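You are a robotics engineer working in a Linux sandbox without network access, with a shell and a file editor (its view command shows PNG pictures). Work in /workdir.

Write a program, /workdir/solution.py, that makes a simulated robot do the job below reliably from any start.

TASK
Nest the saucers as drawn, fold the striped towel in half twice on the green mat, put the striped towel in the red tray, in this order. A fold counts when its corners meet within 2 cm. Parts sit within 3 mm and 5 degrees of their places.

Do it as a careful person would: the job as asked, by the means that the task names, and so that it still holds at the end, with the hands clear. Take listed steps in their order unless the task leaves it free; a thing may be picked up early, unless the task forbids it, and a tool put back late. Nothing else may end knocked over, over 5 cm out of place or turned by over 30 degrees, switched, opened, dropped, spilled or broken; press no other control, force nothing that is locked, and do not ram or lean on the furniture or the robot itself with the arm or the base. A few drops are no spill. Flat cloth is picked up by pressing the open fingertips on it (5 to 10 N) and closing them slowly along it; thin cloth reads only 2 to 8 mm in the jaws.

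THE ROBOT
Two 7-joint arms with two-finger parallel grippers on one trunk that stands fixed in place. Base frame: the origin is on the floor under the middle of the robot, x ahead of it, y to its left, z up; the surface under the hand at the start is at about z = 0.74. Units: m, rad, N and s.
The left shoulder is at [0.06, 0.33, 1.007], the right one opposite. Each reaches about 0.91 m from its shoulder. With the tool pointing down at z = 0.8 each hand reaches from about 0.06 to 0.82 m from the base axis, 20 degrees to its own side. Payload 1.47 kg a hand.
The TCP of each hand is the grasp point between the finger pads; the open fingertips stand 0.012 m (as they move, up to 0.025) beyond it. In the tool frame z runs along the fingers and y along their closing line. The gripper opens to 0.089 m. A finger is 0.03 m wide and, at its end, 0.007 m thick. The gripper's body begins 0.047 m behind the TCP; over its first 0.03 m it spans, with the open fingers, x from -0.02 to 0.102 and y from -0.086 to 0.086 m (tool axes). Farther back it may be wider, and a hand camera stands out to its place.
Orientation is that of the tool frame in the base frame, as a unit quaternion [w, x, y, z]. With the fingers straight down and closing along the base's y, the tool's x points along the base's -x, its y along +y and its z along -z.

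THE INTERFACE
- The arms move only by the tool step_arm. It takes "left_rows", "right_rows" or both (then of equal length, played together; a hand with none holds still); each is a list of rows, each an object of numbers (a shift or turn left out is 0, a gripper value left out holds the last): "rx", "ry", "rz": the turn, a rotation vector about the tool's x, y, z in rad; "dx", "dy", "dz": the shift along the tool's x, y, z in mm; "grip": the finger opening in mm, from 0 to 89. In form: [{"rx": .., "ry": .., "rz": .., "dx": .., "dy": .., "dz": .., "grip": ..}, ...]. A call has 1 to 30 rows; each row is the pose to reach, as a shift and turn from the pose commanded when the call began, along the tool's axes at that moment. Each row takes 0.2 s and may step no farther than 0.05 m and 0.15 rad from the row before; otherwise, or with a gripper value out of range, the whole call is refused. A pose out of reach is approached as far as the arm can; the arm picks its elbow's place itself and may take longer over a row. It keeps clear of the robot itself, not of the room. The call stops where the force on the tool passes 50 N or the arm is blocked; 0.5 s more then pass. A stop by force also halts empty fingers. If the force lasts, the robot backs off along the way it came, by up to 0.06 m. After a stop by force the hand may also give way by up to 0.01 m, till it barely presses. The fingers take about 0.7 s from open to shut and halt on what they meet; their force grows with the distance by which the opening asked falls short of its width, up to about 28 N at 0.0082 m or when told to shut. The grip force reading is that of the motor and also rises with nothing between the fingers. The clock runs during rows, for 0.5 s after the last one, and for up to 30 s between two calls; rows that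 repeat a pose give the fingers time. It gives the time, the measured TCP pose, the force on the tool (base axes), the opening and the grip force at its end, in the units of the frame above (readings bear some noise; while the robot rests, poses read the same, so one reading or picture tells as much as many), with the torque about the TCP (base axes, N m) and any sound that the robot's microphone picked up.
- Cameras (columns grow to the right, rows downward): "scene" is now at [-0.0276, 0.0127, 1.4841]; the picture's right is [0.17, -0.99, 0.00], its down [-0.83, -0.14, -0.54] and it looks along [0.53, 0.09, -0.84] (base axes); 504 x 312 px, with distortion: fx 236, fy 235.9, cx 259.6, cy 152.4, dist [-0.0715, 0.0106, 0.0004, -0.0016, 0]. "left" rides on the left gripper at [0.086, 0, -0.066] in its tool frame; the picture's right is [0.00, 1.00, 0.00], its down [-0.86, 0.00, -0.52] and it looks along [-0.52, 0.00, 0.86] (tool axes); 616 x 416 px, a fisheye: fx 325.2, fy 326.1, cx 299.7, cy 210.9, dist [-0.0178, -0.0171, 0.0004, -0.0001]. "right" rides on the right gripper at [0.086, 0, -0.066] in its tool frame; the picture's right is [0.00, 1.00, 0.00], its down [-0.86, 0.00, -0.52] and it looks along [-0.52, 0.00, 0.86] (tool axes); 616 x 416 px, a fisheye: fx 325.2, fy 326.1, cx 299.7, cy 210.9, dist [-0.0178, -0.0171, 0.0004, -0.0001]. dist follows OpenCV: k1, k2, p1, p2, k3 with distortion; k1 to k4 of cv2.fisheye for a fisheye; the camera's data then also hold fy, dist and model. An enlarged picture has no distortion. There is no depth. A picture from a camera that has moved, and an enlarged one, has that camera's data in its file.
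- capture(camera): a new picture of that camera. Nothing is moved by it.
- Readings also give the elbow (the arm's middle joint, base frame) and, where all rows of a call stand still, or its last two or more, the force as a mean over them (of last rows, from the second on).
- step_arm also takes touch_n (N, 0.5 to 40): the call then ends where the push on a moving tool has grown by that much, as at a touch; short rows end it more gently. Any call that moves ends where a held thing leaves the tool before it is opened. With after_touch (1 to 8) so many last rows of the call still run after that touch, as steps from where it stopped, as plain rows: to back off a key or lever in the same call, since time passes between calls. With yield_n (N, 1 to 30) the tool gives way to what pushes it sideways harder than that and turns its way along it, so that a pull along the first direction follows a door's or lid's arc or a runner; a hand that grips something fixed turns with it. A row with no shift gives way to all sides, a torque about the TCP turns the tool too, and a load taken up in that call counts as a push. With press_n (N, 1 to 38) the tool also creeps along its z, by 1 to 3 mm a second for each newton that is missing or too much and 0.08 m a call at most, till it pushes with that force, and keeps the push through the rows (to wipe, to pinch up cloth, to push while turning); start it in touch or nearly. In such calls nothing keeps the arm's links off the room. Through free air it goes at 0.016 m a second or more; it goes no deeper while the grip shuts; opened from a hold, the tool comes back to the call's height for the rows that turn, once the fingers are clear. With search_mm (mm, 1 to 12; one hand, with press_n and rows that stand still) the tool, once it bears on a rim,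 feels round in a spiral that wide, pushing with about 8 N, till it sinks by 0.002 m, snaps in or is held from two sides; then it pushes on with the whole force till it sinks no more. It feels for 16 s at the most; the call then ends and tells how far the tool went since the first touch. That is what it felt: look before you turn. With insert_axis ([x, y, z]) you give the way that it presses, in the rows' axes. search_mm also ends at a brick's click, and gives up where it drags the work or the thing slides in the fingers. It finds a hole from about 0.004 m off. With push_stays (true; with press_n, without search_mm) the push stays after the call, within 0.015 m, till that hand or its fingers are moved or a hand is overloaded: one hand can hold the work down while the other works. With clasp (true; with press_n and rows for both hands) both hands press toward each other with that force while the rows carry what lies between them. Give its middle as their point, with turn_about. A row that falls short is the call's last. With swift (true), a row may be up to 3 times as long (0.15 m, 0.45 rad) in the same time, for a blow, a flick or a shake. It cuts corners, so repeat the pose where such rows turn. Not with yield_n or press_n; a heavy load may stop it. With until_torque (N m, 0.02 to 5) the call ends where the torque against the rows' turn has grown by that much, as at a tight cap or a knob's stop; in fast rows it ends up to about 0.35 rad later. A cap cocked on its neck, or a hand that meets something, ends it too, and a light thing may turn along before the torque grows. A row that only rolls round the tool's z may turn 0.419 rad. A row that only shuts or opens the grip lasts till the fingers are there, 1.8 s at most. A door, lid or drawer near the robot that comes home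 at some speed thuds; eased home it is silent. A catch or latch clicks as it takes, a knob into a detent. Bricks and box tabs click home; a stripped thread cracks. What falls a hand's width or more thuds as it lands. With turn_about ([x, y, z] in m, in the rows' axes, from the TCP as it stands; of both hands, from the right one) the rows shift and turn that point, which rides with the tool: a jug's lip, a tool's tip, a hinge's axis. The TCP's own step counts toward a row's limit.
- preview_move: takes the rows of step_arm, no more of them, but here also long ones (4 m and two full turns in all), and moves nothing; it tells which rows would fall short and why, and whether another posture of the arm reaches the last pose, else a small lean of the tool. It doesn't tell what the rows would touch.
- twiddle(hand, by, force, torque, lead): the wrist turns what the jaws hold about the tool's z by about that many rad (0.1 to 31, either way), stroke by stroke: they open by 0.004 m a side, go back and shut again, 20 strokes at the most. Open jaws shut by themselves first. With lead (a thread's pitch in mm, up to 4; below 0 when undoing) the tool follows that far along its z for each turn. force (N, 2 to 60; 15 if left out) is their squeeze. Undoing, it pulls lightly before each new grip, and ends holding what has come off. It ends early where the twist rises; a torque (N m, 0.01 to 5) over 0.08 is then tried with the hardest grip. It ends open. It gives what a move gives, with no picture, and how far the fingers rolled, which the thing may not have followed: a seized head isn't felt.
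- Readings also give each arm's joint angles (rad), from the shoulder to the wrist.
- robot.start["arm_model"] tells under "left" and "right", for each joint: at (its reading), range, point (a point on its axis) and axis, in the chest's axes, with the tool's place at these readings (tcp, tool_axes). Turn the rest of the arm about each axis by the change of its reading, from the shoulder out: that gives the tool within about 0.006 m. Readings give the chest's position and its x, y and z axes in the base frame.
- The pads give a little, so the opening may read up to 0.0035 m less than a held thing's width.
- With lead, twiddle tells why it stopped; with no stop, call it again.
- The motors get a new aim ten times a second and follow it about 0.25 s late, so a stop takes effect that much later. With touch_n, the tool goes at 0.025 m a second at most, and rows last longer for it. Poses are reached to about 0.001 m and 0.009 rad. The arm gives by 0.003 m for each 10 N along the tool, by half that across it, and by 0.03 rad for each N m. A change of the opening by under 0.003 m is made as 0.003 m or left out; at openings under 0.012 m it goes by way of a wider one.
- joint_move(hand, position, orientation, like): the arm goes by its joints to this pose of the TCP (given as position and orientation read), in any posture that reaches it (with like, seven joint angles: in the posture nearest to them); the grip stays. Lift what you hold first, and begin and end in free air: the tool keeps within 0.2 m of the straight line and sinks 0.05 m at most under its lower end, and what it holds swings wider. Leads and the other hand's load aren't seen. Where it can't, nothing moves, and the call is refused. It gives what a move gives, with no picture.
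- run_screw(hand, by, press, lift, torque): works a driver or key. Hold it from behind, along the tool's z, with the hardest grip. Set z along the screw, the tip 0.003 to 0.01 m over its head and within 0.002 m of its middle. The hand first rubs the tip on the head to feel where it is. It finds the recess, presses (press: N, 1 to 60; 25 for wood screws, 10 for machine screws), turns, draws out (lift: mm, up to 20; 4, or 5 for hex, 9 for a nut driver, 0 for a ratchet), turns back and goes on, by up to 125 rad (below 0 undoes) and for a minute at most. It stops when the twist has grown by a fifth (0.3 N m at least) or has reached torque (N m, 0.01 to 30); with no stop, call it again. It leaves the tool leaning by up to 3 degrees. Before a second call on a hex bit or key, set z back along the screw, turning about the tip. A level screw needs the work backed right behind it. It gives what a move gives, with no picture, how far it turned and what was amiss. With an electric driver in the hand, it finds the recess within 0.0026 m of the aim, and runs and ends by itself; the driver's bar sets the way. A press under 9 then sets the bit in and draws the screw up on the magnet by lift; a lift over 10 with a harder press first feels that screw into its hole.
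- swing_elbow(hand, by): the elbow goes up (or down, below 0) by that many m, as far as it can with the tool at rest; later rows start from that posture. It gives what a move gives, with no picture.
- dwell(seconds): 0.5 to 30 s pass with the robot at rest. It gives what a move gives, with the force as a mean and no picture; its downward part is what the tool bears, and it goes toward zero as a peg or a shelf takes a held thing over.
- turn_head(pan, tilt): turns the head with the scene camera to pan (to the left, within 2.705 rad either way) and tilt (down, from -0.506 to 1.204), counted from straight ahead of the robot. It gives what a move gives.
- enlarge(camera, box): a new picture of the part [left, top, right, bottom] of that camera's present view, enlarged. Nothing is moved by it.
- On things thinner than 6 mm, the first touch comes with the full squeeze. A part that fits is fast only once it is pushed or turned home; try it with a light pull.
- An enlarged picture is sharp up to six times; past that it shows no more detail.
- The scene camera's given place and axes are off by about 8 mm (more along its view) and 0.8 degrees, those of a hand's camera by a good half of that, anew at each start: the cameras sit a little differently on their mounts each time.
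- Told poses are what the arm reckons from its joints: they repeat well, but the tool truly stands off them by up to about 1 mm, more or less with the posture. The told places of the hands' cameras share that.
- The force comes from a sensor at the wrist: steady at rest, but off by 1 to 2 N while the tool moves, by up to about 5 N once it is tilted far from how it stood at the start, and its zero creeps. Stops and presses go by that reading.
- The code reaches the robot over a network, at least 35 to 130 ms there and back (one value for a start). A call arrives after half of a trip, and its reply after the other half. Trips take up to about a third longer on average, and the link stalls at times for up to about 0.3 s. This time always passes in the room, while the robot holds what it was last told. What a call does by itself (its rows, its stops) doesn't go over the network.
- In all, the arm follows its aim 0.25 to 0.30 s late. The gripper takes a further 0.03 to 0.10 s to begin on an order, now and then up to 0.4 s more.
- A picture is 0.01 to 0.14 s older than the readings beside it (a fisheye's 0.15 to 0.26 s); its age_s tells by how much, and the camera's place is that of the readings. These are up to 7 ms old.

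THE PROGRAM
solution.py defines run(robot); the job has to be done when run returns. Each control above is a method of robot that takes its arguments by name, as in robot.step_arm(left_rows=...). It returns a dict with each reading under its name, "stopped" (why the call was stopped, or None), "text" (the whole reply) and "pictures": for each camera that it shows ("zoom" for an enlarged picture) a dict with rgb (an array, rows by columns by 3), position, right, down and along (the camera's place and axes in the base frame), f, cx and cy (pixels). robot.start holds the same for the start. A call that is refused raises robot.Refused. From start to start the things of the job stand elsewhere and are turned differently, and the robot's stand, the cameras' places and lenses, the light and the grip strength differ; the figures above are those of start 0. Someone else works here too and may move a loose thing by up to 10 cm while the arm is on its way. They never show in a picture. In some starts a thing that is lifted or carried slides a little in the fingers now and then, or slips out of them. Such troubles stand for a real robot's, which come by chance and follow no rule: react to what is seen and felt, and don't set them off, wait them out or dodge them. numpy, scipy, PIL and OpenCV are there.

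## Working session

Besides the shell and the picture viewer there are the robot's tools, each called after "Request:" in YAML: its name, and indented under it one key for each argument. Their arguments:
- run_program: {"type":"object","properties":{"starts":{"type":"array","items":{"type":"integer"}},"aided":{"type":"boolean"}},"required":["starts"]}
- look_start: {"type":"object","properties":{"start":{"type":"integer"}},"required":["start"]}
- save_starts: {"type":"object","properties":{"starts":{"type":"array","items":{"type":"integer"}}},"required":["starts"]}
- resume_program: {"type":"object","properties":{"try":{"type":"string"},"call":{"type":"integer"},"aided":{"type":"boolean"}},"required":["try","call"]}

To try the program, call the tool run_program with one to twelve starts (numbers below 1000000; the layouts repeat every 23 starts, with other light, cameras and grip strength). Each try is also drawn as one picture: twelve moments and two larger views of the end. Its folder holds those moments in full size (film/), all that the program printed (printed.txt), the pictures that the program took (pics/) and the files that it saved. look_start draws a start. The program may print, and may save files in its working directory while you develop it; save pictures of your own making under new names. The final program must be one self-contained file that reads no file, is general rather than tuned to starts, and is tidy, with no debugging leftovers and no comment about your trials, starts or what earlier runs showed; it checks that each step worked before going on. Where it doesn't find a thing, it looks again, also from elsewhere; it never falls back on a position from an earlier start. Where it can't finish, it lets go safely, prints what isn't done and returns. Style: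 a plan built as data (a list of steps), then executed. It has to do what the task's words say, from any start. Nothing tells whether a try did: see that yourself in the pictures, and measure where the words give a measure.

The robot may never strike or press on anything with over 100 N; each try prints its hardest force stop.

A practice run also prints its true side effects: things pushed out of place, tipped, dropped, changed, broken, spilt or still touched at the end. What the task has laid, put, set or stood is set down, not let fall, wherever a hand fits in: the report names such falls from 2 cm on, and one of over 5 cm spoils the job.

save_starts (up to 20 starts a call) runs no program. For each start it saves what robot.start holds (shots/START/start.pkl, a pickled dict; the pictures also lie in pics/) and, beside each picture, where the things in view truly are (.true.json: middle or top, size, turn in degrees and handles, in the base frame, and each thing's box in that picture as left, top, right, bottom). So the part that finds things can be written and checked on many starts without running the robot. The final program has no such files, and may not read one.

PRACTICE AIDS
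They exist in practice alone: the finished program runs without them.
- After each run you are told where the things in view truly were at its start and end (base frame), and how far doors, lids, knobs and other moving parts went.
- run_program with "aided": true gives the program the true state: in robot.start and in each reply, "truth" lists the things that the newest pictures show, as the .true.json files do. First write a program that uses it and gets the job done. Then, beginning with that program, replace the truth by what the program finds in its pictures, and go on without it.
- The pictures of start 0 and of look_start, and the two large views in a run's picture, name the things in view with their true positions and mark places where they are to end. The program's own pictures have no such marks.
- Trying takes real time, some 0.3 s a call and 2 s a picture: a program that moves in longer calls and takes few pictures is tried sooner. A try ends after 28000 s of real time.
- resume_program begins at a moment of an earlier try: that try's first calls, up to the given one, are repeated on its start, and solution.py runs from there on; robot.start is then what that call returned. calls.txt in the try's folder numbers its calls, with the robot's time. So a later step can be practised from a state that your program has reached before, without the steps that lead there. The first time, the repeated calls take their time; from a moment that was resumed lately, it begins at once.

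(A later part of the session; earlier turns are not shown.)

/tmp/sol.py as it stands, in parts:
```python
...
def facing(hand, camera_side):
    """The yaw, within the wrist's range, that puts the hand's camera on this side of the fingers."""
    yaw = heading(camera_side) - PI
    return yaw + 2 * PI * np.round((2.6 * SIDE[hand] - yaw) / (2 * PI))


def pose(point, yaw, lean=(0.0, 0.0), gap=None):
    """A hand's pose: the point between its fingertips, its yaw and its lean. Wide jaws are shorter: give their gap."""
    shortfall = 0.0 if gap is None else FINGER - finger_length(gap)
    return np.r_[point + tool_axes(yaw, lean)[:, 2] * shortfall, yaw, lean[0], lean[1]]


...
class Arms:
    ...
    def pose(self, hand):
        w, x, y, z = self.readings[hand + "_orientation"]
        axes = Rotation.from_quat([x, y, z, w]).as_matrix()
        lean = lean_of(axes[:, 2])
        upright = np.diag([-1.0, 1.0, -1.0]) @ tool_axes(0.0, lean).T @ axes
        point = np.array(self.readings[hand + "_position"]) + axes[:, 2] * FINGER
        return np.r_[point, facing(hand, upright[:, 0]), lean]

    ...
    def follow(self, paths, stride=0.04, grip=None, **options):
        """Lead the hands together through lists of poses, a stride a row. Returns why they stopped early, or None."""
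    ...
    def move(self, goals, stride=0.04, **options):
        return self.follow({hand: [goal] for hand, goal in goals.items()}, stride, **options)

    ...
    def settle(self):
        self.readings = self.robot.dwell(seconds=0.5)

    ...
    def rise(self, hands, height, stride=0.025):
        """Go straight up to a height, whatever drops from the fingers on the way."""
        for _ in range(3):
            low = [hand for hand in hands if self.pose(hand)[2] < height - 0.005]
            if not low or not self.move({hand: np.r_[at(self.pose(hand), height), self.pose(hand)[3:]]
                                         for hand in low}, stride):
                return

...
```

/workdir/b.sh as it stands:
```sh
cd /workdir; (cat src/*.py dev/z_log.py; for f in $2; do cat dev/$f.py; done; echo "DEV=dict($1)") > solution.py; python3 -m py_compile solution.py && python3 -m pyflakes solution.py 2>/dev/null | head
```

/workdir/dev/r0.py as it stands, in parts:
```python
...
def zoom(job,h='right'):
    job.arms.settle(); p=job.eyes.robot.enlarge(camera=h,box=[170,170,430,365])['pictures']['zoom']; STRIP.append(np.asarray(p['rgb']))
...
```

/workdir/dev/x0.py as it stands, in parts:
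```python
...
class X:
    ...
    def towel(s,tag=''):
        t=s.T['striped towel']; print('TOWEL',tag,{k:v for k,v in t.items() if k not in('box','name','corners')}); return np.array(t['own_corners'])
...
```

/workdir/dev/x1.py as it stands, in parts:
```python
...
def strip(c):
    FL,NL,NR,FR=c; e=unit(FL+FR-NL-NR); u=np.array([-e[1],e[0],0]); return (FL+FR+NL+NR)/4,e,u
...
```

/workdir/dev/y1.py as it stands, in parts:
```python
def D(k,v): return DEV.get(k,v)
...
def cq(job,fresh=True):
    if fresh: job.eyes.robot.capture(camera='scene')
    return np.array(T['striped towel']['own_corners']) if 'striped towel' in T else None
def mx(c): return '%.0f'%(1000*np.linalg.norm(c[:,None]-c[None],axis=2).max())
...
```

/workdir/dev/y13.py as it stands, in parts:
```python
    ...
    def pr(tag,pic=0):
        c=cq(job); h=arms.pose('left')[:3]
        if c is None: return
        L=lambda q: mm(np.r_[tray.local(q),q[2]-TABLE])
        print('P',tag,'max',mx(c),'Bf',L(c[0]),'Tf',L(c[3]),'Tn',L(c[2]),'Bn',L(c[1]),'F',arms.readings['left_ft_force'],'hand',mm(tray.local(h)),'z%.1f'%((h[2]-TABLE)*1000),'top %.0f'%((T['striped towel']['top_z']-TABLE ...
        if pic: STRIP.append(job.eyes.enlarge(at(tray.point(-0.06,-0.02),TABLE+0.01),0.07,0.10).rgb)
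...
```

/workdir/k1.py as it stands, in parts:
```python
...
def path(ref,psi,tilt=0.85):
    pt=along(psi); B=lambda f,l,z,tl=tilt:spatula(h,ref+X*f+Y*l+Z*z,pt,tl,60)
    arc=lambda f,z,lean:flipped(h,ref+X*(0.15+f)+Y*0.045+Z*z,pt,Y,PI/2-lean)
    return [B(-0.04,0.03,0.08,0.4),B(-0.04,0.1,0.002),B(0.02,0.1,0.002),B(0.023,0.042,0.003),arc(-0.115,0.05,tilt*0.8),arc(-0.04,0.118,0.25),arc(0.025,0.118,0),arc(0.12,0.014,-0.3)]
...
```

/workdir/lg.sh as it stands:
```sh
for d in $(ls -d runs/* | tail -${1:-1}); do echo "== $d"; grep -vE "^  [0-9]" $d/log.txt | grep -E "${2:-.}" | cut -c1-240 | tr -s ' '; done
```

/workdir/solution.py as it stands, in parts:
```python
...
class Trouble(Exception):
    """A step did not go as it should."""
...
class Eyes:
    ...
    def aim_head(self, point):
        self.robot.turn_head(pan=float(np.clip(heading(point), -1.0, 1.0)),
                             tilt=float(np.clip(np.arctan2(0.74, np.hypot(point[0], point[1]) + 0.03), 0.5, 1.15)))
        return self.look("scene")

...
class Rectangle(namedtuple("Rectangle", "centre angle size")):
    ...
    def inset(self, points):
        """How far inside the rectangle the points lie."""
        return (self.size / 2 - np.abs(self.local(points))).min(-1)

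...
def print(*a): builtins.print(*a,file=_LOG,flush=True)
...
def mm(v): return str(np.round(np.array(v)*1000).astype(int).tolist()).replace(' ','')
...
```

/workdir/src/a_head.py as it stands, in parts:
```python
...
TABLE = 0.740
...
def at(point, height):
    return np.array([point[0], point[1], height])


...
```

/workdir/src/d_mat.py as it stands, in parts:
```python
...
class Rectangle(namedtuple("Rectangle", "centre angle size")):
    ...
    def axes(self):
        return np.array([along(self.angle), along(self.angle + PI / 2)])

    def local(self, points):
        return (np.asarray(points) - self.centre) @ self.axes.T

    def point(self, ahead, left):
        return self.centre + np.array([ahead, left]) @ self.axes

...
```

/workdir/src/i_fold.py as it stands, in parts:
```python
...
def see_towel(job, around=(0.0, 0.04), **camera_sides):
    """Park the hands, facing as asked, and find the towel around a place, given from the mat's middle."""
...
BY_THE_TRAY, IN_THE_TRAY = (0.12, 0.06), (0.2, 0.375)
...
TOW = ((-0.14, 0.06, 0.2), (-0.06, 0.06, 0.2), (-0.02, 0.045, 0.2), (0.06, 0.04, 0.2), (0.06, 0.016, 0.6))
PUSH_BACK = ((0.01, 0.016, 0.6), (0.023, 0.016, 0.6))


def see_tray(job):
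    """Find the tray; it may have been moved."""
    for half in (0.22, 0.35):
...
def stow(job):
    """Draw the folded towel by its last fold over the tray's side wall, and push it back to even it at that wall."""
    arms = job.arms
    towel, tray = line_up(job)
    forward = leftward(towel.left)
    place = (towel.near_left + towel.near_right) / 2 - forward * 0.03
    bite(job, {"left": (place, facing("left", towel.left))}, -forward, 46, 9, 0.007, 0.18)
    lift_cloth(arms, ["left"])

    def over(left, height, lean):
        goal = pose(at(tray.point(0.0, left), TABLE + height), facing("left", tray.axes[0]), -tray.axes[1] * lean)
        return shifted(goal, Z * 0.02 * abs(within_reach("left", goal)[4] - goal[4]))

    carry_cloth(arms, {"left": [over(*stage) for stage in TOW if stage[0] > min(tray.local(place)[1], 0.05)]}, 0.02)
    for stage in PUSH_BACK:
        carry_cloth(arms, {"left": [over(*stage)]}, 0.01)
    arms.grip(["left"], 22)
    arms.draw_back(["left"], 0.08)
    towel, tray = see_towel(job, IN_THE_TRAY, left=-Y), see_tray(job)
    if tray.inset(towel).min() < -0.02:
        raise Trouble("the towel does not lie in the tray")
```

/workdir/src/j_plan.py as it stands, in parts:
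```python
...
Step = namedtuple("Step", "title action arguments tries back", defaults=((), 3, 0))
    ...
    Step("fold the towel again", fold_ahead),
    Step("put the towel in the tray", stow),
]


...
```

Request:
resume_program:
  try: "195_start6"
  call: 138
  aided: true

```text
start 6: the program ran to its end; ended at 267 s after 25 calls; force stops 0; side effects: none; picture: runs/198_start6/film.png
truly, at the start (base frame, m): blue mixing saucer middle [0.29, -0.413, 0.753], turned 78.0 degrees; green mixing saucer middle [0.463, -0.311, 0.755], turned -106.0 degrees; yellow mixing saucer middle [0.37, -0.28, 0.755], turned -143.0 degrees; orange mixing saucer middle [0.528, -0.409, 0.754], turned 123.0 degrees; red mixing saucer middle [0.392, -0.403, 0.755], turned 78.0 degrees; saucer lid middle [0.248, -0.294, 0.76], turned 140.0 degrees; striped towel middle [0.306, 0.424, 0.728], its own corners [[0.482, 0.558, 0.664], [0.184, 0.556, 0.632], [0.178, 0.246, 0.684], [0.431, 0.212, 0.744]], 78% lying open; green mat top [0.425, 0.05, 0.74], turned -90.0 degrees; linen tray top [0.625, 0.425, 0.744], turned -90.0 degrees; saucer board middle [0.425, -0.305, 0.743], turned -90.0 degrees; saucer stand middle [0.555, -0.257, 0.753], turned -90.0 degrees; red tray middle [0.625, 0.425, 0.752], turned -90.0 degrees
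truly, at the end (base frame, m): blue mixing saucer middle [0.29, -0.413, 0.753], turned 78.0 degrees; green mixing saucer middle [0.463, -0.311, 0.755], turned -106.0 degrees; yellow mixing saucer middle [0.37, -0.28, 0.755], turned -143.0 degrees; orange mixing saucer middle [0.528, -0.409, 0.754], turned 123.0 degrees; red mixing saucer middle [0.392, -0.403, 0.755], turned 78.0 degrees; saucer lid middle [0.248, -0.294, 0.76], turned 140.0 degrees; striped towel middle [0.613, 0.4, 0.749], its own corners [[0.513, 0.326, 0.745], [0.511, 0.347, 0.75], [0.511, 0.328, 0.748], [0.51, 0.328, 0.746]], 27% lying open; green mat top [0.425, 0.05, 0.74], turned -90.0 degrees; linen tray top [0.625, 0.425, 0.744], turned -90.0 degrees; red tray middle [0.625, 0.425, 0.752], turned -90.0 degrees; saucer board middle [0.425, -0.305, 0.743], turned -90.0 degrees; saucer stand middle [0.555, -0.257, 0.753], turned -90.0 degrees; saucer leaflet middle [0.879, 0.215, 0.873], turned -90.0 degrees
```

```bash
cd /workdir; sh lg.sh 1 "^(P|CRASH|  +#)"; cat > z2.sh <<'F'
cd /workdir; python3 - <<E
import cv2,glob,numpy as np
d=sorted(glob.glob('runs/*'))[-1]
im=cv2.imread(d+'/strip.png'); n=im.shape[0]//225; ims=[im[i*225:(i+1)*225] for i in range(n)]
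cv2.imwrite('v_b.png',cv2.resize((255*(np.hstack(ims[-5:])/255)**0.7).astype(np.uint8),None,fx=1.3 if n<4 else 1,fy=1.3 if n<4 else 1))
E
F
sh z2.sh
```

```text
== runs/198_start6
P pick 202.6 250.3
P free max 22 Bf [-110,-98,5] Tf [-113,-96,6] Tn [-112,-96,8] Bn [-112,-77,10] F [-0.6, -0.3, 0.0] hand [-223,76] z238.3 top 31
P outline [94,-85][116,50][-110,54][-107,-88]
P crease [(10, 54), (30, 62), (50, 61), (70, 60), (90, 59), (110, 58), (130, 57), (150, 56), (170, 56), (190, 56)]
P at (0.04, 0.004, 0.002) max 22 Bf [-110,-98,5] Tf [-113,-96,6] Tn [-112,-96,8] Bn [-112,-77,10] F [-0.6, -0.3, 0.1] hand [-69,65] z5.6 top 31
P at (0.04, -0.002, 0.01) max 22 Bf [-110,-98,5] Tf [-113,-96,6] Tn [-112,-96,8] Bn [-112,-77,10] F [-0.6, -0.1, -0.1] hand [-70,58] z13.4 top 31
P at (0.04, -0.01, 0.015) max 22 Bf [-110,-98,5] Tf [-113,-96,6] Tn [-112,-96,8] Bn [-112,-77,10] F [-0.5, -0.4, -0.2] hand [-69,52] z19.6 top 33
P at (0.04, -0.02, 0.014) max 22 Bf [-110,-98,5] Tf [-113,-96,6] Tn [-112,-96,8] Bn [-112,-77,10] F [-0.3, -0.3, -0.1] hand [-69,41] z18.1 top 35
P up max 22 Bf [-110,-98,5] Tf [-113,-96,6] Tn [-112,-96,8] Bn [-112,-77,10] F [-0.5, -0.1, -0.3] hand [-70,42] z119.3 top 31
```

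View /workdir/v_b.png

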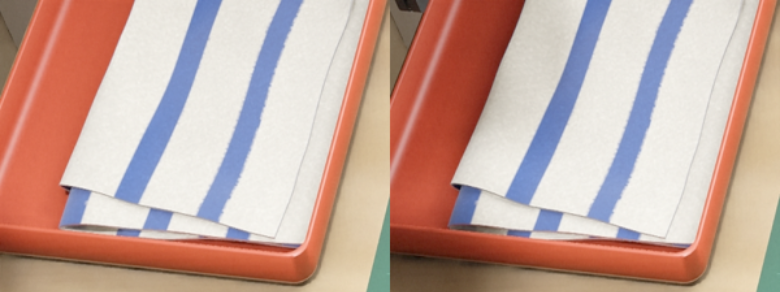

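```bash
cd /workdir; cat > dev/y14.py <<'E'
def tuck(job,towel,tray,pr):
    arms=job.arms; G=D('G',20)
    x=tray.local(towel.far_right)[0]+D('sx',0.018); y0=D('y0',-0.070); yaw=facing('left',tray.axes[1]*D('cs',1))
    P=lambda l,h: pose(at(tray.point(x,l),h),yaw,gap=G)
    for rep in range(D('rep',1)):
        arms.follow({'left':[P(y0,TABLE+0.06),P(y0,TABLE+0.016)]},0.03,grip=G)
        t=arms.move({'left':P(y0,TABLE+0.005)},D('ds',0.0005),touch_n=D('tn',1.0)); arms.settle(); pr('touched %s'%bool(t))
        h=arms.pose('left')[2]-D('deep',0)
        for s in D('ss',(0.006,0.012)):
            arms.move({'left':np.r_[at(tray.point(x,y0-s),h),arms.pose('left')[3:]]},0.003); pr('stroked %s'%s)
        arms.rise(['left'],TABLE+0.05); pr('up')
    arms.rise(['left'],TABLE+0.13); pr('up',1)
E
python3 - <<'E'
p='/workdir/dev/y13.py'; s=open(p).read()
s+="    if D('tuck',0): tuck(job,towel,tray,pr)\n"
open(p,'w').write(s)
E
sh b.sh "tuck=1,rep=2" "r0 mt y1 y13 y14"
```

```text
(no output)
```

Request:
resume_program:
  try: "195_start6"
  call: 138
  aided: true

```text
start 6: the program ran to its end; ended at 283 s after 36 calls; force stops 0; side effects: none; picture: runs/199_start6/film.png
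truly, at the start (base frame, m): blue mixing saucer middle [0.29, -0.413, 0.753], turned 78.0 degrees; green mixing saucer middle [0.463, -0.311, 0.755], turned -106.0 degrees; yellow mixing saucer middle [0.37, -0.28, 0.755], turned -143.0 degrees; orange mixing saucer middle [0.528, -0.409, 0.754], turned 123.0 degrees; red mixing saucer middle [0.392, -0.403, 0.755], turned 78.0 degrees; saucer lid middle [0.248, -0.294, 0.76], turned 140.0 degrees; striped towel middle [0.306, 0.424, 0.728], its own corners [[0.482, 0.558, 0.664], [0.184, 0.556, 0.632], [0.178, 0.246, 0.684], [0.431, 0.212, 0.744]], 78% lying open; green mat top [0.425, 0.05, 0.74], turned -90.0 degrees; linen tray top [0.625, 0.425, 0.744], turned -90.0 degrees; saucer board middle [0.425, -0.305, 0.743], turned -90.0 degrees; saucer stand middle [0.555, -0.257, 0.753], turned -90.0 degrees; red tray middle [0.625, 0.425, 0.752], turned -90.0 degrees
truly, at the end (base frame, m): blue mixing saucer middle [0.29, -0.413, 0.753], turned 78.0 degrees; green mixing saucer middle [0.463, -0.311, 0.755], turned -106.0 degrees; yellow mixing saucer middle [0.37, -0.28, 0.755], turned -143.0 degrees; orange mixing saucer middle [0.528, -0.409, 0.754], turned 123.0 degrees; red mixing saucer middle [0.392, -0.403, 0.755], turned 78.0 degrees; saucer lid middle [0.248, -0.294, 0.76], turned 140.0 degrees; striped towel middle [0.612, 0.395, 0.749], its own corners [[0.515, 0.32, 0.745], [0.511, 0.336, 0.75], [0.513, 0.32, 0.748], [0.512, 0.32, 0.747]], 26% lying open; green mat top [0.425, 0.05, 0.74], turned -90.0 degrees; linen tray top [0.625, 0.422, 0.744], turned -89.0 degrees; red tray middle [0.625, 0.422, 0.752], turned -89.0 degrees; saucer board middle [0.425, -0.305, 0.743], turned -90.0 degrees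; saucer leaflet middle [0.879, 0.215, 0.873], turned -90.0 degrees; saucer stand middle [0.555, -0.257, 0.753], turned -90.0 degrees
```

```bash
cd /workdir; sh lg.sh 1 "^(P|CRASH|  +#)"; sh z2.sh
```

```text
== runs/199_start6
P pick 202.6 250.3
P free max 22 Bf [-110,-98,5] Tf [-113,-96,6] Tn [-112,-96,8] Bn [-112,-77,10] F [-0.7, -0.5, 0.1] hand [-222,76] z239.8 top 31
P outline [101,-83][118,50][-109,54][-107,-87]
P crease [(10, 54), (30, 62), (50, 61), (70, 60), (90, 59), (110, 58), (130, 57), (150, 56), (170, 56), (190, 55)]
P touched True max 21 Bf [-110,-98,5] Tf [-113,-96,8] Tn [-112,-95,10] Bn [-112,-77,8] F [-0.6, -0.3, 1.0] hand [-89,-70] z10.7 top 31
P stroked 0.006 max 19 Bf [-109,-100,5] Tf [-112,-100,8] Tn [-111,-99,10] Bn [-112,-82,9] F [-0.3, 0.0, 0.6] hand [-89,-75] z11.3 top 31
P stroked 0.012 max 16 Bf [-108,-104,5] Tf [-111,-103,7] Tn [-110,-103,9] Bn [-111,-89,8] F [-0.7, 0.6, 1.9] hand [-88,-83] z10.4 top 31
P up max 17 Bf [-108,-103,5] Tf [-111,-103,8] Tn [-110,-103,10] Bn [-111,-87,10] F [-0.6, -0.5, -0.2] hand [-89,-83] z49.9 top 31
P touched True max 18 Bf [-108,-103,5] Tf [-111,-103,8] Tn [-110,-103,10] Bn [-111,-86,10] F [-0.6, -0.5, 0.9] hand [-88,-70] z10.9 top 31
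P stroked 0.006 max 14 Bf [-108,-104,5] Tf [-112,-104,8] Tn [-111,-104,10] Bn [-112,-92,10] F [-0.5, 0.3, 0.8] hand [-90,-76] z11.3 top 32
P stroked 0.012 max 7 Bf [-108,-104,5] Tf [-111,-104,6] Tn [-110,-104,8] Bn [-110,-98,9] F [-0.9, 0.5, 1.6] hand [-88,-82] z10.8 top 34
P up max 26 Bf [-108,-104,5] Tf [-111,-104,7] Tn [-110,-104,8] Bn [-103,-102,30] F [-0.7, -0.5, -0.2] hand [-89,-82] z49.2 top 49
P up max 17 Bf [-108,-104,5] Tf [-111,-104,7] Tn [-110,-104,8] Bn [-112,-88,10] F [-0.6, -0.6, -0.2] hand [-89,-82] z129.6 top 31
```

```bash
cd /workdir; python3 - <<'E'
p='/workdir/dev/y14.py'; s=open(p).read()
s=s.replace("        arms.rise(['left'],TABLE+0.05); pr('up')","        arms.rise(['left'],TABLE+0.018,0.002); pr('eased'); arms.rise(['left'],TABLE+0.05); pr('up')")
open(p,'w').write(s)
E
sh b.sh "tuck=1,rep=2,G=0,sx=0.014,y0=-0.069,ss=(0.015,)" "r0 mt y1 y13 y14"
```

```text
(no output)
```

Request:
resume_program:
  try: "195_start6"
  call: 138
  aided: true

```text
start 6: the program ran to its end; ended at 284 s after 36 calls; force stops 0; side effects: none; picture: runs/200_start6/film.png
truly, at the start (base frame, m): blue mixing saucer middle [0.29, -0.413, 0.753], turned 78.0 degrees; green mixing saucer middle [0.463, -0.311, 0.755], turned -106.0 degrees; yellow mixing saucer middle [0.37, -0.28, 0.755], turned -143.0 degrees; orange mixing saucer middle [0.528, -0.409, 0.754], turned 123.0 degrees; red mixing saucer middle [0.392, -0.403, 0.755], turned 78.0 degrees; saucer lid middle [0.248, -0.294, 0.76], turned 140.0 degrees; striped towel middle [0.306, 0.424, 0.728], its own corners [[0.482, 0.558, 0.664], [0.184, 0.556, 0.632], [0.178, 0.246, 0.684], [0.431, 0.212, 0.744]], 78% lying open; green mat top [0.425, 0.05, 0.74], turned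 -90.0 degrees; linen tray top [0.625, 0.425, 0.744], turned -90.0 degrees; saucer board middle [0.425, -0.305, 0.743], turned -90.0 degrees; saucer stand middle [0.555, -0.257, 0.753], turned -90.0 degrees; red tray middle [0.625, 0.425, 0.752], turned -90.0 degrees
truly, at the end (base frame, m): blue mixing saucer middle [0.29, -0.413, 0.753], turned 78.0 degrees; green mixing saucer middle [0.463, -0.311, 0.755], turned -106.0 degrees; yellow mixing saucer middle [0.37, -0.28, 0.755], turned -143.0 degrees; orange mixing saucer middle [0.528, -0.409, 0.754], turned 123.0 degrees; red mixing saucer middle [0.392, -0.403, 0.755], turned 78.0 degrees; saucer lid middle [0.248, -0.294, 0.76], turned 140.0 degrees; striped towel middle [0.612, 0.397, 0.749], its own corners [[0.513, 0.324, 0.745], [0.513, 0.335, 0.75], [0.512, 0.324, 0.748], [0.51, 0.324, 0.747]], 26% lying open; green mat top [0.425, 0.05, 0.74], turned -90.0 degrees; linen tray top [0.625, 0.425, 0.744], turned -90.0 degrees; red tray middle [0.625, 0.425, 0.752], turned -90.0 degrees; saucer board middle [0.425, -0.305, 0.743], turned -90.0 degrees; saucer leaflet middle [0.879, 0.215, 0.873], turned -90.0 degrees; saucer stand middle [0.555, -0.257, 0.753], turned -90.0 degrees
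```

```bash
cd /workdir; sh lg.sh 1 "^(P|CRASH|  +#)"; sh z2.sh
```

```text
== runs/200_start6
P pick 202.6 250.3
P free max 22 Bf [-110,-98,5] Tf [-113,-96,6] Tn [-112,-96,8] Bn [-112,-77,10] F [-0.7, -0.5, 0.1] hand [-222,76] z240.1 top 31
P outline [100,-84][116,50][-109,54][-107,-87]
P crease [(10, 54), (30, 62), (50, 61), (70, 60), (90, 59), (110, 58), (130, 57), (150, 56), (170, 56), (190, 55)]
P touched True max 22 Bf [-110,-98,5] Tf [-113,-96,7] Tn [-112,-96,9] Bn [-111,-77,11] F [-0.7, -0.1, 0.7] hand [-92,-69] z9.9 top 31
P stroked 0.015 max 15 Bf [-109,-100,5] Tf [-112,-100,8] Tn [-111,-100,9] Bn [-111,-86,11] F [-0.6, 0.0, 1.6] hand [-93,-83] z9.5 top 32
P eased max 17 Bf [-110,-100,5] Tf [-113,-100,7] Tn [-111,-100,8] Bn [-111,-84,10] F [-0.8, -0.5, -0.2] hand [-94,-83] z17.4 top 31
P up max 17 Bf [-110,-100,5] Tf [-113,-100,7] Tn [-111,-100,8] Bn [-111,-84,10] F [-0.7, -0.6, 0.1] hand [-94,-84] z50.1 top 31
P touched True max 18 Bf [-110,-100,5] Tf [-113,-100,7] Tn [-111,-100,9] Bn [-111,-84,13] F [-0.6, -0.4, 0.8] hand [-93,-69] z10.2 top 31
P stroked 0.015 max 7 Bf [-109,-100,5] Tf [-112,-100,7] Tn [-111,-100,9] Bn [-110,-99,12] F [-0.6, 0.0, 0.6] hand [-92,-84] z10.6 top 37
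P eased max 12 Bf [-110,-100,5] Tf [-113,-100,7] Tn [-111,-100,8] Bn [-110,-89,10] F [-0.6, -0.3, 0.0] hand [-93,-84] z17.3 top 31
P up max 12 Bf [-110,-100,5] Tf [-113,-100,7] Tn [-111,-100,8] Bn [-110,-89,10] F [-0.7, -0.6, -0.2] hand [-93,-84] z49.8 top 31
P up max 12 Bf [-110,-100,5] Tf [-113,-100,7] Tn [-111,-100,8] Bn [-110,-89,10] F [-0.7, -0.4, -0.4] hand [-93,-84] z129.4 top 31
```

```bash
cd /workdir; grep -E "^  [0-9]+ .*left" runs/200_start6/log.txt | tail -8 | cut -c1-150; python3 - <<'E'
p='src/i_fold.py'; s=open(p).read()
s=s.replace('''PUSH_BACK = ((0.01, 0.016, 0.6), (0.023, 0.016, 0.6))
''','''PUSH_BACK = ((0.01, 0.016, 0.6), (0.023, 0.016, 0.6))

# A stroke toward the side wall: how far left of the tray's middle it begins and ends.
STROKE_FROM, STROKE_TO, STROKES = -0.069, -0.084, 3
''')
old=s[s.index("    towel, tray = see_towel(job, IN_THE_TRAY, left=-Y)"):]
s=s.replace(old,'''    see_stowed(job)


def see_stowed(job):
    towel, tray = see_towel(job, IN_THE_TRAY, left=Y), see_tray(job)
    if tray.inset(towel).min() < -0.02:
        raise Trouble("the towel does not lie in the tray")
    return towel, tray


def even_corners(job):
    """Towing draws the top layer's corner back: stroke it lightly toward the wall, which holds the other three.

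    The fingers bear on the very edge, so that the layers below cannot buckle and the top one slides on them."""
    arms = job.arms
    towel, tray = see_stowed(job)
    ahead = tray.local(towel.far_right)[0] + 0.014

    def over(left, height):
        return pose(at(tray.point(ahead, left), height), facing("left", tray.axes[1]))

    arms.move({"left": over(STROKE_FROM, TABLE + 0.08)}, grip=0)
    for _ in range(STROKES):
        arms.follow({"left": [over(STROKE_FROM, TABLE + height) for height in (0.035, 0.015)]}, 0.02)
        arms.move({"left": over(STROKE_FROM, TABLE + 0.008)}, 0.0005, touch_n=1)
        arms.settle()
        height = arms.pose("left")[2]
        arms.follow({"left": [over(STROKE_TO, height), over(STROKE_TO, height + 0.01)]}, 0.003)
    see_stowed(job)


''')
open(p,'w').write(s)
p='src/j_plan.py'; s=open(p).read()
s=s.replace('''    Step("put the towel in the tray", stow),
''','''    Step("put the towel in the tray", stow),
    Step("even the towel's corners", even_corners),
''')
open(p,'w').write(s)
E
tail -50 src/i_fold.py; cat src/*.py > solution.py; python3 -m pyflakes solution.py; awk 'length>120' solution.py
cat > dev/y15.py <<'E'
def main(job):
    job.eyes.aim_head(job.mat.centre); even_corners(job)
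    c=cq(job); print('P end',mx(c),mm(c))
E
sh b.sh "" "r0 mt y1 y15"; sed -i 's/^PLAN\[-3:\]=\[s._replace.*/PLAN[-4:]=[s._replace(action=globals()[s.action.__name__]) for s in PLAN[-4:]]/; s/PLAN\[-3:\]=PLAN\[-3:\]\[:D(.b.,3)\]/pass/' dev/y1.py; sh b.sh "" "r0 mt y1 y15"
```

```text
  18 t271.1 left [0.5286, 0.3407, 0.7814] F [-0.8, -0.5, -0.2] op 0.0 22.5 j [0.192, 1.628] 
  20 t272.2 left [0.5292, 0.34, 0.8141] F [-0.7, -0.6, 0.1] op 0.0 22.2 j [0.202, 1.607] 
  22 t273.5 left [0.5307, 0.3553, 0.78] F [-0.7, -0.4, 0.0] op 0.0 21.6 j [0.173, 1.592] 
  23 t277.0 left [0.5298, 0.3551, 0.7743] F [-0.6, -0.5, 0.8] op 0.0 22.2 j [0.169, 1.593] stopped in row 14 (left hand): the force on the tool change
  26 t280.0 left [0.5305, 0.34, 0.7746] F [-0.6, 0.0, 0.6] op 0.0 22.4 j [0.173, 1.63] 
  28 t281.5 left [0.5299, 0.3398, 0.7813] F [-0.6, -0.3, 0.0] op 0.0 21.8 j [0.176, 1.625] 
  30 t282.6 left [0.5297, 0.3396, 0.8138] F [-0.7, -0.6, -0.2] op 0.0 22.5 j [0.185, 1.604] 
  32 t284.2 left [0.5299, 0.3401, 0.8934] F [-0.7, -0.4, -0.4] op 0.0 21.9 j [0.188, 1.567] 

def stow(job):
    """Draw the folded towel by its last fold over the tray's side wall, and push it back to even it at that wall."""
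    arms = job.arms
    towel, tray = line_up(job)
    forward = leftward(towel.left)
    place = (towel.near_left + towel.near_right) / 2 - forward * 0.03
    bite(job, {"left": (place, facing("left", towel.left))}, -forward, 46, 9, 0.007, 0.18)
    lift_cloth(arms, ["left"])

    def over(left, height, lean):
        goal = pose(at(tray.point(0.0, left), TABLE + height), facing("left", tray.axes[0]), -tray.axes[1] * lean)
        return shifted(goal, Z * 0.02 * abs(within_reach("left", goal)[4] - goal[4]))

    carry_cloth(arms, {"left": [over(*stage) for stage in TOW if stage[0] > min(tray.local(place)[1], 0.05)]}, 0.02)
    for stage in PUSH_BACK:
        carry_cloth(arms, {"left": [over(*stage)]}, 0.01)
    arms.grip(["left"], 22)
    arms.draw_back(["left"], 0.08)
    see_stowed(job)


def see_stowed(job):
    towel, tray = see_towel(job, IN_THE_TRAY, left=Y), see_tray(job)
    if tray.inset(towel).min() < -0.02:
        raise Trouble("the towel does not lie in the tray")
    return towel, tray


def even_corners(job):
    """Towing draws the top layer's corner back: stroke it lightly toward the wall, which holds the other three.

    The fingers bear on the very edge, so that the layers below cannot buckle and the top one slides on them."""
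    arms = job.arms
    towel, tray = see_stowed(job)
    ahead = tray.local(towel.far_right)[0] + 0.014

    def over(left, height):
        return pose(at(tray.point(ahead, left), height), facing("left", tray.axes[1]))

    arms.move({"left": over(STROKE_FROM, TABLE + 0.08)}, grip=0)
    for _ in range(STROKES):
        arms.follow({"left": [over(STROKE_FROM, TABLE + height) for height in (0.035, 0.015)]}, 0.02)
        arms.move({"left": over(STROKE_FROM, TABLE + 0.008)}, 0.0005, touch_n=1)
        arms.settle()
        height = arms.pose("left")[2]
        arms.follow({"left": [over(STROKE_TO, height), over(STROKE_TO, height + 0.01)]}, 0.003)
    see_stowed(job)
python3.13: No module named pyflakes
```

Request:
resume_program:
  try: "195_start6"
  call: 138
  aided: true

```text
start 6: the program ran to its end; ended at 291 s after 28 calls; force stops 0; side effects: none; picture: runs/201_start6/film.png
truly, at the start (base frame, m): blue mixing saucer middle [0.29, -0.413, 0.753], turned 78.0 degrees; green mixing saucer middle [0.463, -0.311, 0.755], turned -106.0 degrees; yellow mixing saucer middle [0.37, -0.28, 0.755], turned -143.0 degrees; orange mixing saucer middle [0.528, -0.409, 0.754], turned 123.0 degrees; red mixing saucer middle [0.392, -0.403, 0.755], turned 78.0 degrees; saucer lid middle [0.248, -0.294, 0.76], turned 140.0 degrees; striped towel middle [0.306, 0.424, 0.728], its own corners [[0.482, 0.558, 0.664], [0.184, 0.556, 0.632], [0.178, 0.246, 0.684], [0.431, 0.212, 0.744]], 78% lying open; green mat top [0.425, 0.05, 0.74], turned -90.0 degrees; linen tray top [0.625, 0.425, 0.744], turned -90.0 degrees; saucer board middle [0.425, -0.305, 0.743], turned -90.0 degrees; saucer stand middle [0.555, -0.257, 0.753], turned -90.0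 degrees; red tray middle [0.625, 0.425, 0.752], turned -90.0 degrees
truly, at the end (base frame, m): blue mixing saucer middle [0.29, -0.413, 0.753], turned 78.0 degrees; green mixing saucer middle [0.463, -0.311, 0.755], turned -106.0 degrees; yellow mixing saucer middle [0.37, -0.28, 0.755], turned -143.0 degrees; orange mixing saucer middle [0.528, -0.409, 0.754], turned 123.0 degrees; red mixing saucer middle [0.392, -0.403, 0.755], turned 78.0 degrees; saucer lid middle [0.248, -0.294, 0.76], turned 140.0 degrees; striped towel middle [0.612, 0.397, 0.749], its own corners [[0.513, 0.324, 0.745], [0.513, 0.335, 0.75], [0.512, 0.324, 0.748], [0.51, 0.324, 0.747]], 26% lying open; green mat top [0.425, 0.05, 0.74], turned -90.0 degrees; linen tray top [0.625, 0.425, 0.744], turned -90.0 degrees; saucer board middle [0.425, -0.305, 0.743], turned -90.0 degrees; red tray middle [0.625, 0.425, 0.752], turned -90.0 degrees; saucer stand middle [0.555, -0.257, 0.753], turned -90.0 degrees
```

```bash
cd /workdir; sh lg.sh 1 "^(P|CRASH|  +#)"; grep -E "^  [0-9]+ .*left" $(ls -d runs/* | tail -1)/log.txt | tail -16 | cut -c1-150
```

```text
== runs/201_start6
P pick 202.6 250.3
P end 12 [[513,324,745],[513,335,750],[512,324,748],[510,324,747]]
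  5 t253.8 left [0.6256, 0.5059, 0.8901] F [-0.5, -0.8, -0.1] op 0.022 0.0 j [0.337, -0.531] 
  6 t258.0 left [0.3995, 0.5001, 1.0023] F [-0.4, -0.3, -0.2] op 0.022 0.1 j [0.23, 1.031] 
  9 t261.1 left [0.5303, 0.3548, 0.8456] F [-0.5, -0.4, 0.1] op 0.0 21.5 j [0.473, 1.597] 
  10 t263.5 left [0.5303, 0.3546, 0.7782] F [-0.7, -0.2, -0.1] op 0.0 22.4 j [0.442, 1.721] 
  11 t266.6 left [0.5305, 0.3547, 0.7741] F [-0.5, -0.5, 0.8] op 0.0 22.3 j [0.436, 1.716] stopped in row 12 (left hand): the force on the tool change
  13 t270.1 left [0.5301, 0.3402, 0.7841] F [-0.7, -0.7, 0.0] op 0.0 22.1 j [0.45, 1.733] 
  14 t271.5 left [0.5306, 0.3547, 0.7792] F [-0.4, -0.6, 0.1] op 0.0 22.5 j [0.429, 1.71] 
  15 t274.8 left [0.5301, 0.3549, 0.774] F [-0.7, -0.6, 1.1] op 0.0 22.1 j [0.424, 1.709] stopped in row 13 (left hand): the force on the tool changed
  17 t278.4 left [0.5303, 0.34, 0.7837] F [-0.6, -0.3, -0.1] op 0.0 22.1 j [0.438, 1.726] 
  18 t279.9 left [0.53, 0.3555, 0.7794] F [-0.6, -0.6, -0.1] op 0.0 22.1 j [0.421, 1.688] 
  19 t283.2 left [0.5302, 0.3547, 0.7743] F [-0.8, -0.5, 0.7] op 0.0 22.0 j [0.407, 1.712] stopped in row 13 (left hand): the force on the tool change
  21 t286.7 left [0.5304, 0.34, 0.7842] F [-0.6, -0.3, -0.1] op 0.0 22.3 j [0.426, 1.716] 
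  22 t288.3 left [0.5299, 0.3399, 0.8936] F [-0.9, -0.4, -0.2] op 0.0 22.7 j [0.471, 1.588] 
  23 t290.9 left [0.3992, 0.4996, 1.0027] F [-0.5, -0.5, 0.0] op 0.0 21.9 j [0.173, 1.058] 
```

```bash
cd /workdir; python3 - <<'E'
p='src/i_fold.py'; s=open(p).read()
s=s.replace('''height + 0.01)]}, 0.003)
    see_stowed(job)''','''height + 0.01)]}, 0.003)
    arms.move({"left": over(STROKE_TO, TABLE + 0.08)}, 0.01, grip=20)
    see_stowed(job)''')
open(p,'w').write(s)
E
cat src/*.py > solution.py; cp solution.py dev/clean_v2.py; python3 -m py_compile solution.py; grep -n -B3 -A3 "the plan$" solution.py
```

```text
1324-    see_stowed(job)
1325-
1326-
1327:# ---------------------------------------------------------------------------------------------- the plan
1328-
1329-# A step that fails is tried again, so many times in all, from the step that lies so many places back.
1330-Step = namedtuple("Step", "title action arguments tries back", defaults=((), 3, 0))
```

Request:
run_program:
  starts: [1006,1007,1008,1009,1010,1011]

```text
start 1006: the program ran to its end; ended at 459 s after 299 calls; force stops 0; side effects: none; picture: runs/202_start1006/film.png
truly, at the start (base frame, m): blue mixing saucer middle [0.28, -0.403, 0.755], turned -90.0 degrees; green mixing saucer middle [0.458, -0.307, 0.755], turned -90.0 degrees; yellow mixing saucer middle [0.366, -0.242, 0.753], turned -146.0 degrees; orange mixing saucer middle [0.463, -0.42, 0.755], turned 5.0 degrees; red mixing saucer middle [0.376, -0.452, 0.755], turned 60.0 degrees; saucer lid middle [0.362, -0.362, 0.76], turned 24.0 degrees; striped towel middle [0.354, 0.364, 0.735], its own corners [[0.532, 0.511, 0.691], [0.234, 0.506, 0.646], [0.187, 0.18, 0.742], [0.485, 0.152, 0.744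]], 84% lying open; green mat top [0.425, 0.0, 0.74], turned -90.0 degrees; linen tray top [0.625, 0.375, 0.744], turned -90.0 degrees; red tray middle [0.625, 0.375, 0.752], turned -90.0 degrees; saucer leaflet middle [0.879, 0.165, 0.873], turned -90.0 degrees; saucer stand middle [0.555, -0.307, 0.753], turned -90.0 degrees; saucer board middle [0.425, -0.355, 0.743], turned -90.0 degrees
truly, at the end (base frame, m): blue mixing saucer middle [0.555, -0.307, 0.764], turned 17.0 degrees; green mixing saucer middle [0.555, -0.307, 0.778], turned -142.0 degrees; yellow mixing saucer middle [0.555, -0.308, 0.791], turned -146.0 degrees; orange mixing saucer middle [0.556, -0.307, 0.805], turned 119.0 degrees; red mixing saucer middle [0.556, -0.307, 0.818], turned 59.0 degrees; saucer lid middle [0.555, -0.307, 0.835], turned 23.0 degrees; striped towel middle [0.615, 0.346, 0.749], its own corners [[0.522, 0.273, 0.745], [0.516, 0.279, 0.75], [0.514, 0.273, 0.747], [0.514, 0.275, 0.746]], 26% lying open; green mat top [0.425, 0.0, 0.74], turned -90.0 degrees; linen tray top [0.625, 0.375, 0.744], turned -90.0 degrees; saucer board middle [0.425, -0.355, 0.743], turned -90.0 degrees; saucer stand middle [0.555, -0.307, 0.753], turned -90.0 degrees; red tray middle [0.625, 0.375, 0.752], turned -90.0 degrees
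Done.

start 1007: the program ran to its end; ended at 477 s after 302 calls; force stops 20, the hardest at 67 N; side effects: none; picture: runs/202_start1007/film.png
truly, at the start (base frame, m): blue mixing saucer middle [0.681, -0.308, 0.755], turned -4.0 degrees; green mixing saucer middle [0.431, -0.349, 0.755], turned -90.0 degrees; yellow mixing saucer middle [0.552, -0.143, 0.753], turned 69.0 degrees; orange mixing saucer middle [0.608, -0.303, 0.755], turned -90.0 degrees; red mixing saucer middle [0.521, -0.284, 0.755], turned -11.0 degrees; saucer lid middle [0.41, -0.181, 0.76], turned -141.0 degrees; striped towel middle [0.456, 0.402, 0.738], its own corners [[0.626, 0.605, 0.741], [0.329, 0.624, 0.723], [0.325, 0.209, 0.691], [0.587, 0.184, 0.744]], 95% lying open; green mat top [0.575, 0.1, 0.74], turned -90.0 degrees; linen tray top [0.775, 0.475, 0.744], turned -90.0 degrees; saucer board middle [0.575, -0.255, 0.743], turned -90.0 degrees; saucer stand middle [0.705, -0.207, 0.753], turned -90.0 degrees; red tray middle [0.775, 0.475, 0.752], turned -90.0 degrees
truly, at the end (base frame, m): blue mixing saucer middle [0.704, -0.21, 0.764], turned 134.0 degrees; green mixing saucer middle [0.703, -0.21, 0.778], turned -90.0 degrees; yellow mixing saucer middle [0.703, -0.209, 0.791], turned 70.0 degrees; orange mixing saucer middle [0.703, -0.21, 0.805], turned -136.0 degrees; red mixing saucer middle [0.703, -0.21, 0.818], turned -11.0 degrees; saucer lid middle [0.703, -0.211, 0.835], turned -140.0 degrees; striped towel middle [0.489, 0.11, 0.743], its own corners [[0.606, -0.034, 0.741], [0.321, 0.056, 0.738], [0.32, 0.057, 0.74], [0.606, -0.027, 0.745]], 51% lying open; green mat top [0.575, 0.1, 0.74], turned -90.0 degrees; linen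 tray top [0.775, 0.475, 0.744], turned -90.0 degrees; saucer board middle [0.575, -0.255, 0.743], turned -90.0 degrees; saucer stand middle [0.704, -0.209, 0.753], turned -90.0 degrees
fold the towel once: the first fold does not lie right
spread the towel on the mat: the towel does not lie smooth on the mat
spread the towel on the mat: the towel does not lie smooth on the mat
spread the towel on the mat: the towel does not lie smooth on the mat
spread the towel on the mat: the left hand does not get to [0.62 0.12 0.8 ]
while letting go: the left hand does not get to [0.62 0.13 0.84]
while letting go: the right hand does not get to [ 0.6  -0.    0.86]
while letting go: it found no way there; nothing moved
spread the towel on the mat: the right hand does not get to [0.59 0.01 0.8 ]
while letting go: the left hand does not get to [0.62 0.13 0.84]
while letting go: the right hand does not get to [ 0.6  -0.    0.85]
while letting go: it found no way there; nothing moved
spread the towel on the mat: the left hand does not get to [0.62 0.11 0.8 ]
while letting go: the left hand does not get to [0.62 0.13 0.84]
while letting go: the right hand does not get to [ 0.6  -0.    0.86]
Not done: spread the towel on the mat; fold the towel once; fold the towel again; put the towel in the tray; even the towel's corners

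start 1008: the program ran to its end; ended at 474 s after 300 calls; force stops 0; side effects: none; picture: runs/202_start1008/film.png
truly, at the start (base frame, m): blue mixing saucer middle [0.374, -0.386, 0.755], turned 79.0 degrees; green mixing saucer middle [0.556, -0.295, 0.755], turned -105.0 degrees; yellow mixing saucer middle [0.512, -0.201, 0.754], turned -13.0 degrees; orange mixing saucer middle [0.619, -0.397, 0.755], turned -54.0 degrees; red mixing saucer middle [0.456, -0.345, 0.755], turned 13.0 degrees; saucer lid middle [0.347, -0.277, 0.76], turned -47.0 degrees; striped towel middle [0.417, 0.388, 0.736], its own corners [[0.524, 0.569, 0.665], [0.274, 0.57, 0.681], [0.313, 0.157, 0.742], [0.606, 0.22, 0.744]], 92% lying open; green mat top [0.525, 0.05, 0.74], turned -90.0 degrees; linen tray top [0.725, 0.425, 0.744], turned -90.0 degrees; saucer board middle [0.525, -0.305, 0.743], turned -90.0 degrees; saucer stand middle [0.655, -0.257, 0.753], turned -90.0 degrees
truly, at the end (base frame, m): blue mixing saucer middle [0.654, -0.257, 0.764], turned 90.0 degrees; green mixing saucer middle [0.654, -0.257, 0.778], turned -162.0 degrees; yellow mixing saucer middle [0.655, -0.257, 0.791], turned -13.0 degrees; orange mixing saucer middle [0.655, -0.257, 0.805], turned 44.0 degrees; red mixing saucer middle [0.655, -0.257, 0.818], turned 12.0 degrees; saucer lid middle [0.655, -0.258, 0.835], turned 31.0 degrees; striped towel middle [0.706, 0.397, 0.749], its own corners [[0.602, 0.327, 0.745], [0.608, 0.331, 0.75], [0.605, 0.324, 0.748], [0.601, 0.329, 0.748]], 27% lying open; green mat top [0.525, 0.05, 0.74], turned -90.0 degrees; linen tray top [0.725, 0.425, 0.744], turned -90.0 degrees; saucer board middle [0.525, -0.305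, 0.743], turned -90.0 degrees; red tray middle [0.725, 0.425, 0.752], turned -90.0 degrees; saucer stand middle [0.655, -0.257, 0.753], turned -90.0 degrees
Done.

start 1009: the program ran to its end; ended at 488 s after 311 calls; force stops 0; side effects: none; picture: runs/202_start1009/film.png
truly, at the start (base frame, m): blue mixing saucer middle [0.402, -0.344, 0.755], turned -84.0 degrees; green mixing saucer middle [0.608, -0.257, 0.755], turned -90.0 degrees; yellow mixing saucer middle [0.502, -0.096, 0.749], turned -109.0 degrees; orange mixing saucer middle [0.606, -0.385, 0.755], turned 139.0 degrees; red mixing saucer middle [0.519, -0.353, 0.755], turned -90.0 degrees; saucer lid middle [0.385, -0.256, 0.76], turned 22.0 degrees; striped towel middle [0.501, 0.335, 0.741], its own corners [[0.566, 0.586, 0.721], [0.326, 0.481, 0.69], [0.441, 0.089, 0.742], [0.715, 0.207, 0.744]], 100% lying open; green mat top [0.575, 0.05, 0.74], turned -90.0 degrees; linen tray top [0.775, 0.425, 0.744], turned -90.0 degrees
truly, at the end (base frame, m): blue mixing saucer middle [0.704, -0.257, 0.764], turned -83.0 degrees; green mixing saucer middle [0.705, -0.257, 0.778], turned -136.0 degrees; yellow mixing saucer middle [0.705, -0.256, 0.791], turned -109.0 degrees; orange mixing saucer middle [0.705, -0.257, 0.805], turned 116.0 degrees; red mixing saucer middle [0.705, -0.256, 0.818], turned -90.0 degrees; saucer lid middle [0.705, -0.256, 0.835], turned 21.0 degrees; striped towel middle [0.769, 0.398, 0.749], its own corners [[0.672, 0.324, 0.745], [0.676, 0.328, 0.75], [0.678, 0.324, 0.749], [0.672, 0.324, 0.747]], 26% lying open; green mat top [0.575, 0.05, 0.74], turned -90.0 degrees; linen tray top [0.775, 0.425, 0.744], turned -90.0 degrees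; saucer board middle [0.575, -0.305, 0.743], turned -90.0 degrees
Done.

start 1010: the program ran to its end; ended at 492 s after 304 calls; force stops 0; side effects: none; picture: runs/202_start1010/film.png
truly, at the start (base frame, m): blue mixing saucer middle [0.459, -0.485, 0.755], turned 10.0 degrees; green mixing saucer middle [0.604, -0.373, 0.755], turned 95.0 degrees; yellow mixing saucer middle [0.521, -0.348, 0.754], turned 60.0 degrees; orange mixing saucer middle [0.606, -0.464, 0.755], turned -19.0 degrees; red mixing saucer middle [0.557, -0.562, 0.754], turned 169.0 degrees; saucer lid middle [0.388, -0.344, 0.759], turned -23.0 degrees; striped towel middle [0.505, 0.208, 0.741], its own corners [[0.591, 0.43, 0.694], [0.323, 0.371, 0.712], [0.424, -0.033, 0.742], [0.708, 0.062, 0.744]], 100% lying open; green mat top [0.575, -0.1, 0.74], turned -90.0 degrees; linen tray top [0.775, 0.275, 0.744], turned -90.0 degrees; saucer board middle [0.575, -0.455, 0.743], turned -90.0 degrees; saucer stand middle [0.705, -0.407, 0.753], turned -90.0 degrees
truly, at the end (base frame, m): blue mixing saucer middle [0.706, -0.408, 0.764], turned 11.0 degrees; green mixing saucer middle [0.705, -0.407, 0.778], turned 67.0 degrees; yellow mixing saucer middle [0.705, -0.407, 0.791], turned 60.0 degrees; orange mixing saucer middle [0.705, -0.407, 0.805], turned 176.0 degrees; red mixing saucer middle [0.706, -0.407, 0.818], turned 167.0 degrees; saucer lid middle [0.705, -0.407, 0.835], turned -24.0 degrees; striped towel middle [0.762, 0.245, 0.749], its own corners [[0.667, 0.174, 0.745], [0.66, 0.181, 0.752], [0.657, 0.174, 0.747], [0.659, 0.177, 0.746]], 27% lying open; green mat top [0.575, -0.1, 0.74], turned -90.0 degrees; linen tray top [0.775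, 0.275, 0.744], turned -90.0 degrees; saucer board middle [0.575, -0.455, 0.743], turned -90.0 degrees; saucer stand middle [0.705, -0.407, 0.753], turned -90.0 degrees
nest the green part: the green part is not in the fingers
Done.

start 1011: the program ran to its end; ended at 501 s after 320 calls; force stops 0; side effects: none; picture: runs/202_start1011/film.png
truly, at the start (base frame, m): blue mixing saucer middle [0.48, -0.493, 0.755], turned -1.0 degrees; green mixing saucer middle [0.558, -0.385, 0.755], turned 136.0 degrees; yellow mixing saucer middle [0.469, -0.407, 0.755], turned -90.0 degrees; orange mixing saucer middle [0.39, -0.564, 0.753], turned -102.0 degrees; red mixing saucer middle [0.633, -0.521, 0.755], turned 94.0 degrees; saucer lid middle [0.359, -0.346, 0.759], turned -180.0 degrees; striped towel middle [0.411, 0.224, 0.737], its own corners [[0.562, 0.422, 0.707], [0.266, 0.429, 0.714], [0.278, 0.016, 0.717], [0.564, 0.021, 0.744]], 95% lying open; green mat top [0.525, -0.1, 0.74], turned -90.0 degrees; linen tray top [0.725, 0.275, 0.744], turned -90.0 degrees; red tray middle [0.725, 0.275, 0.752], turned -90.0 degrees; saucer board middle [0.525, -0.455, 0.743], turned -90.0 degrees
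truly, at the end (base frame, m): blue mixing saucer middle [0.655, -0.406, 0.764], turned -1.0 degrees; green mixing saucer middle [0.655, -0.407, 0.778], turned 90.0 degrees; yellow mixing saucer middle [0.655, -0.407, 0.791], turned -106.0 degrees; orange mixing saucer middle [0.655, -0.407, 0.805], turned -102.0 degrees; red mixing saucer middle [0.655, -0.407, 0.818], turned -123.0 degrees; saucer lid middle [0.655, -0.407, 0.835], turned 180.0 degrees; striped towel middle [0.716, 0.245, 0.749], its own corners [[0.619, 0.173, 0.745], [0.615, 0.181, 0.75], [0.616, 0.173, 0.748], [0.617, 0.174, 0.747]], 26% lying open; green mat top [0.525, -0.1, 0.74], turned -90.0 degrees; linen tray top [0.725, 0.275, 0.744], turned -90.0 degrees; saucer board middle [0.525, -0.455, 0.743], turned -90.0 degrees; saucer stand middle [0.655, -0.407, 0.753], turned -90.0 degrees
nest the yellow part: the yellow part is not between the fingers
Done.
```

```bash
cd /workdir; ls runs/202_start1007/pics | grep png | tr '\n' ' ' | cut -c1-2000 | tail -c 600; python3 - <<'E'
import cv2,glob,numpy as np,os
fs=[f for f in sorted(glob.glob('runs/202_start1007/pics/*zoom.png')) if int(os.path.basename(f)[:3])>185][:20]
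ims=[cv2.putText(cv2.resize((255*(cv2.imread(f)/255)**0.7).astype(np.uint8),(380,260)),os.path.basename(f)[:3],(5,20),0,0.7,(0,255,255),2) for f in fs]
ims+= [ims[0]*0]*(-len(ims)%4)
cv2.imwrite('v_b.png',np.vstack([np.hstack(ims[i:i+4]) for i in range(0,len(ims),4)]))
E
```

```text
_right.png 091_zoom.png 095_right.png 099_right.png 105_right.png 115_right.png 118_zoom.png 122_right.png 126_right.png 132_right.png 141_right.png 144_zoom.png 147_right.png 152_right.png 157_right.png 166_right.png 168_zoom.png 172_right.png 176_right.png 182_right.png 190_right.png 193_zoom.png 196_zoom.png 205_zoom.png 209_zoom.png 212_zoom.png 233_zoom.png 235_zoom.png 238_zoom.png 246_zoom.png 249_zoom.png 257_zoom.png 259_zoom.png 263_zoom.png 270_zoom.png 274_zoom.png 281_zoom.png 283_zoom.png 287_zoom.png 294_zoom.png 297_zoom.png 306_zoom.png 308_zoom.png 321_zoom.png 335_zoom.png 
```

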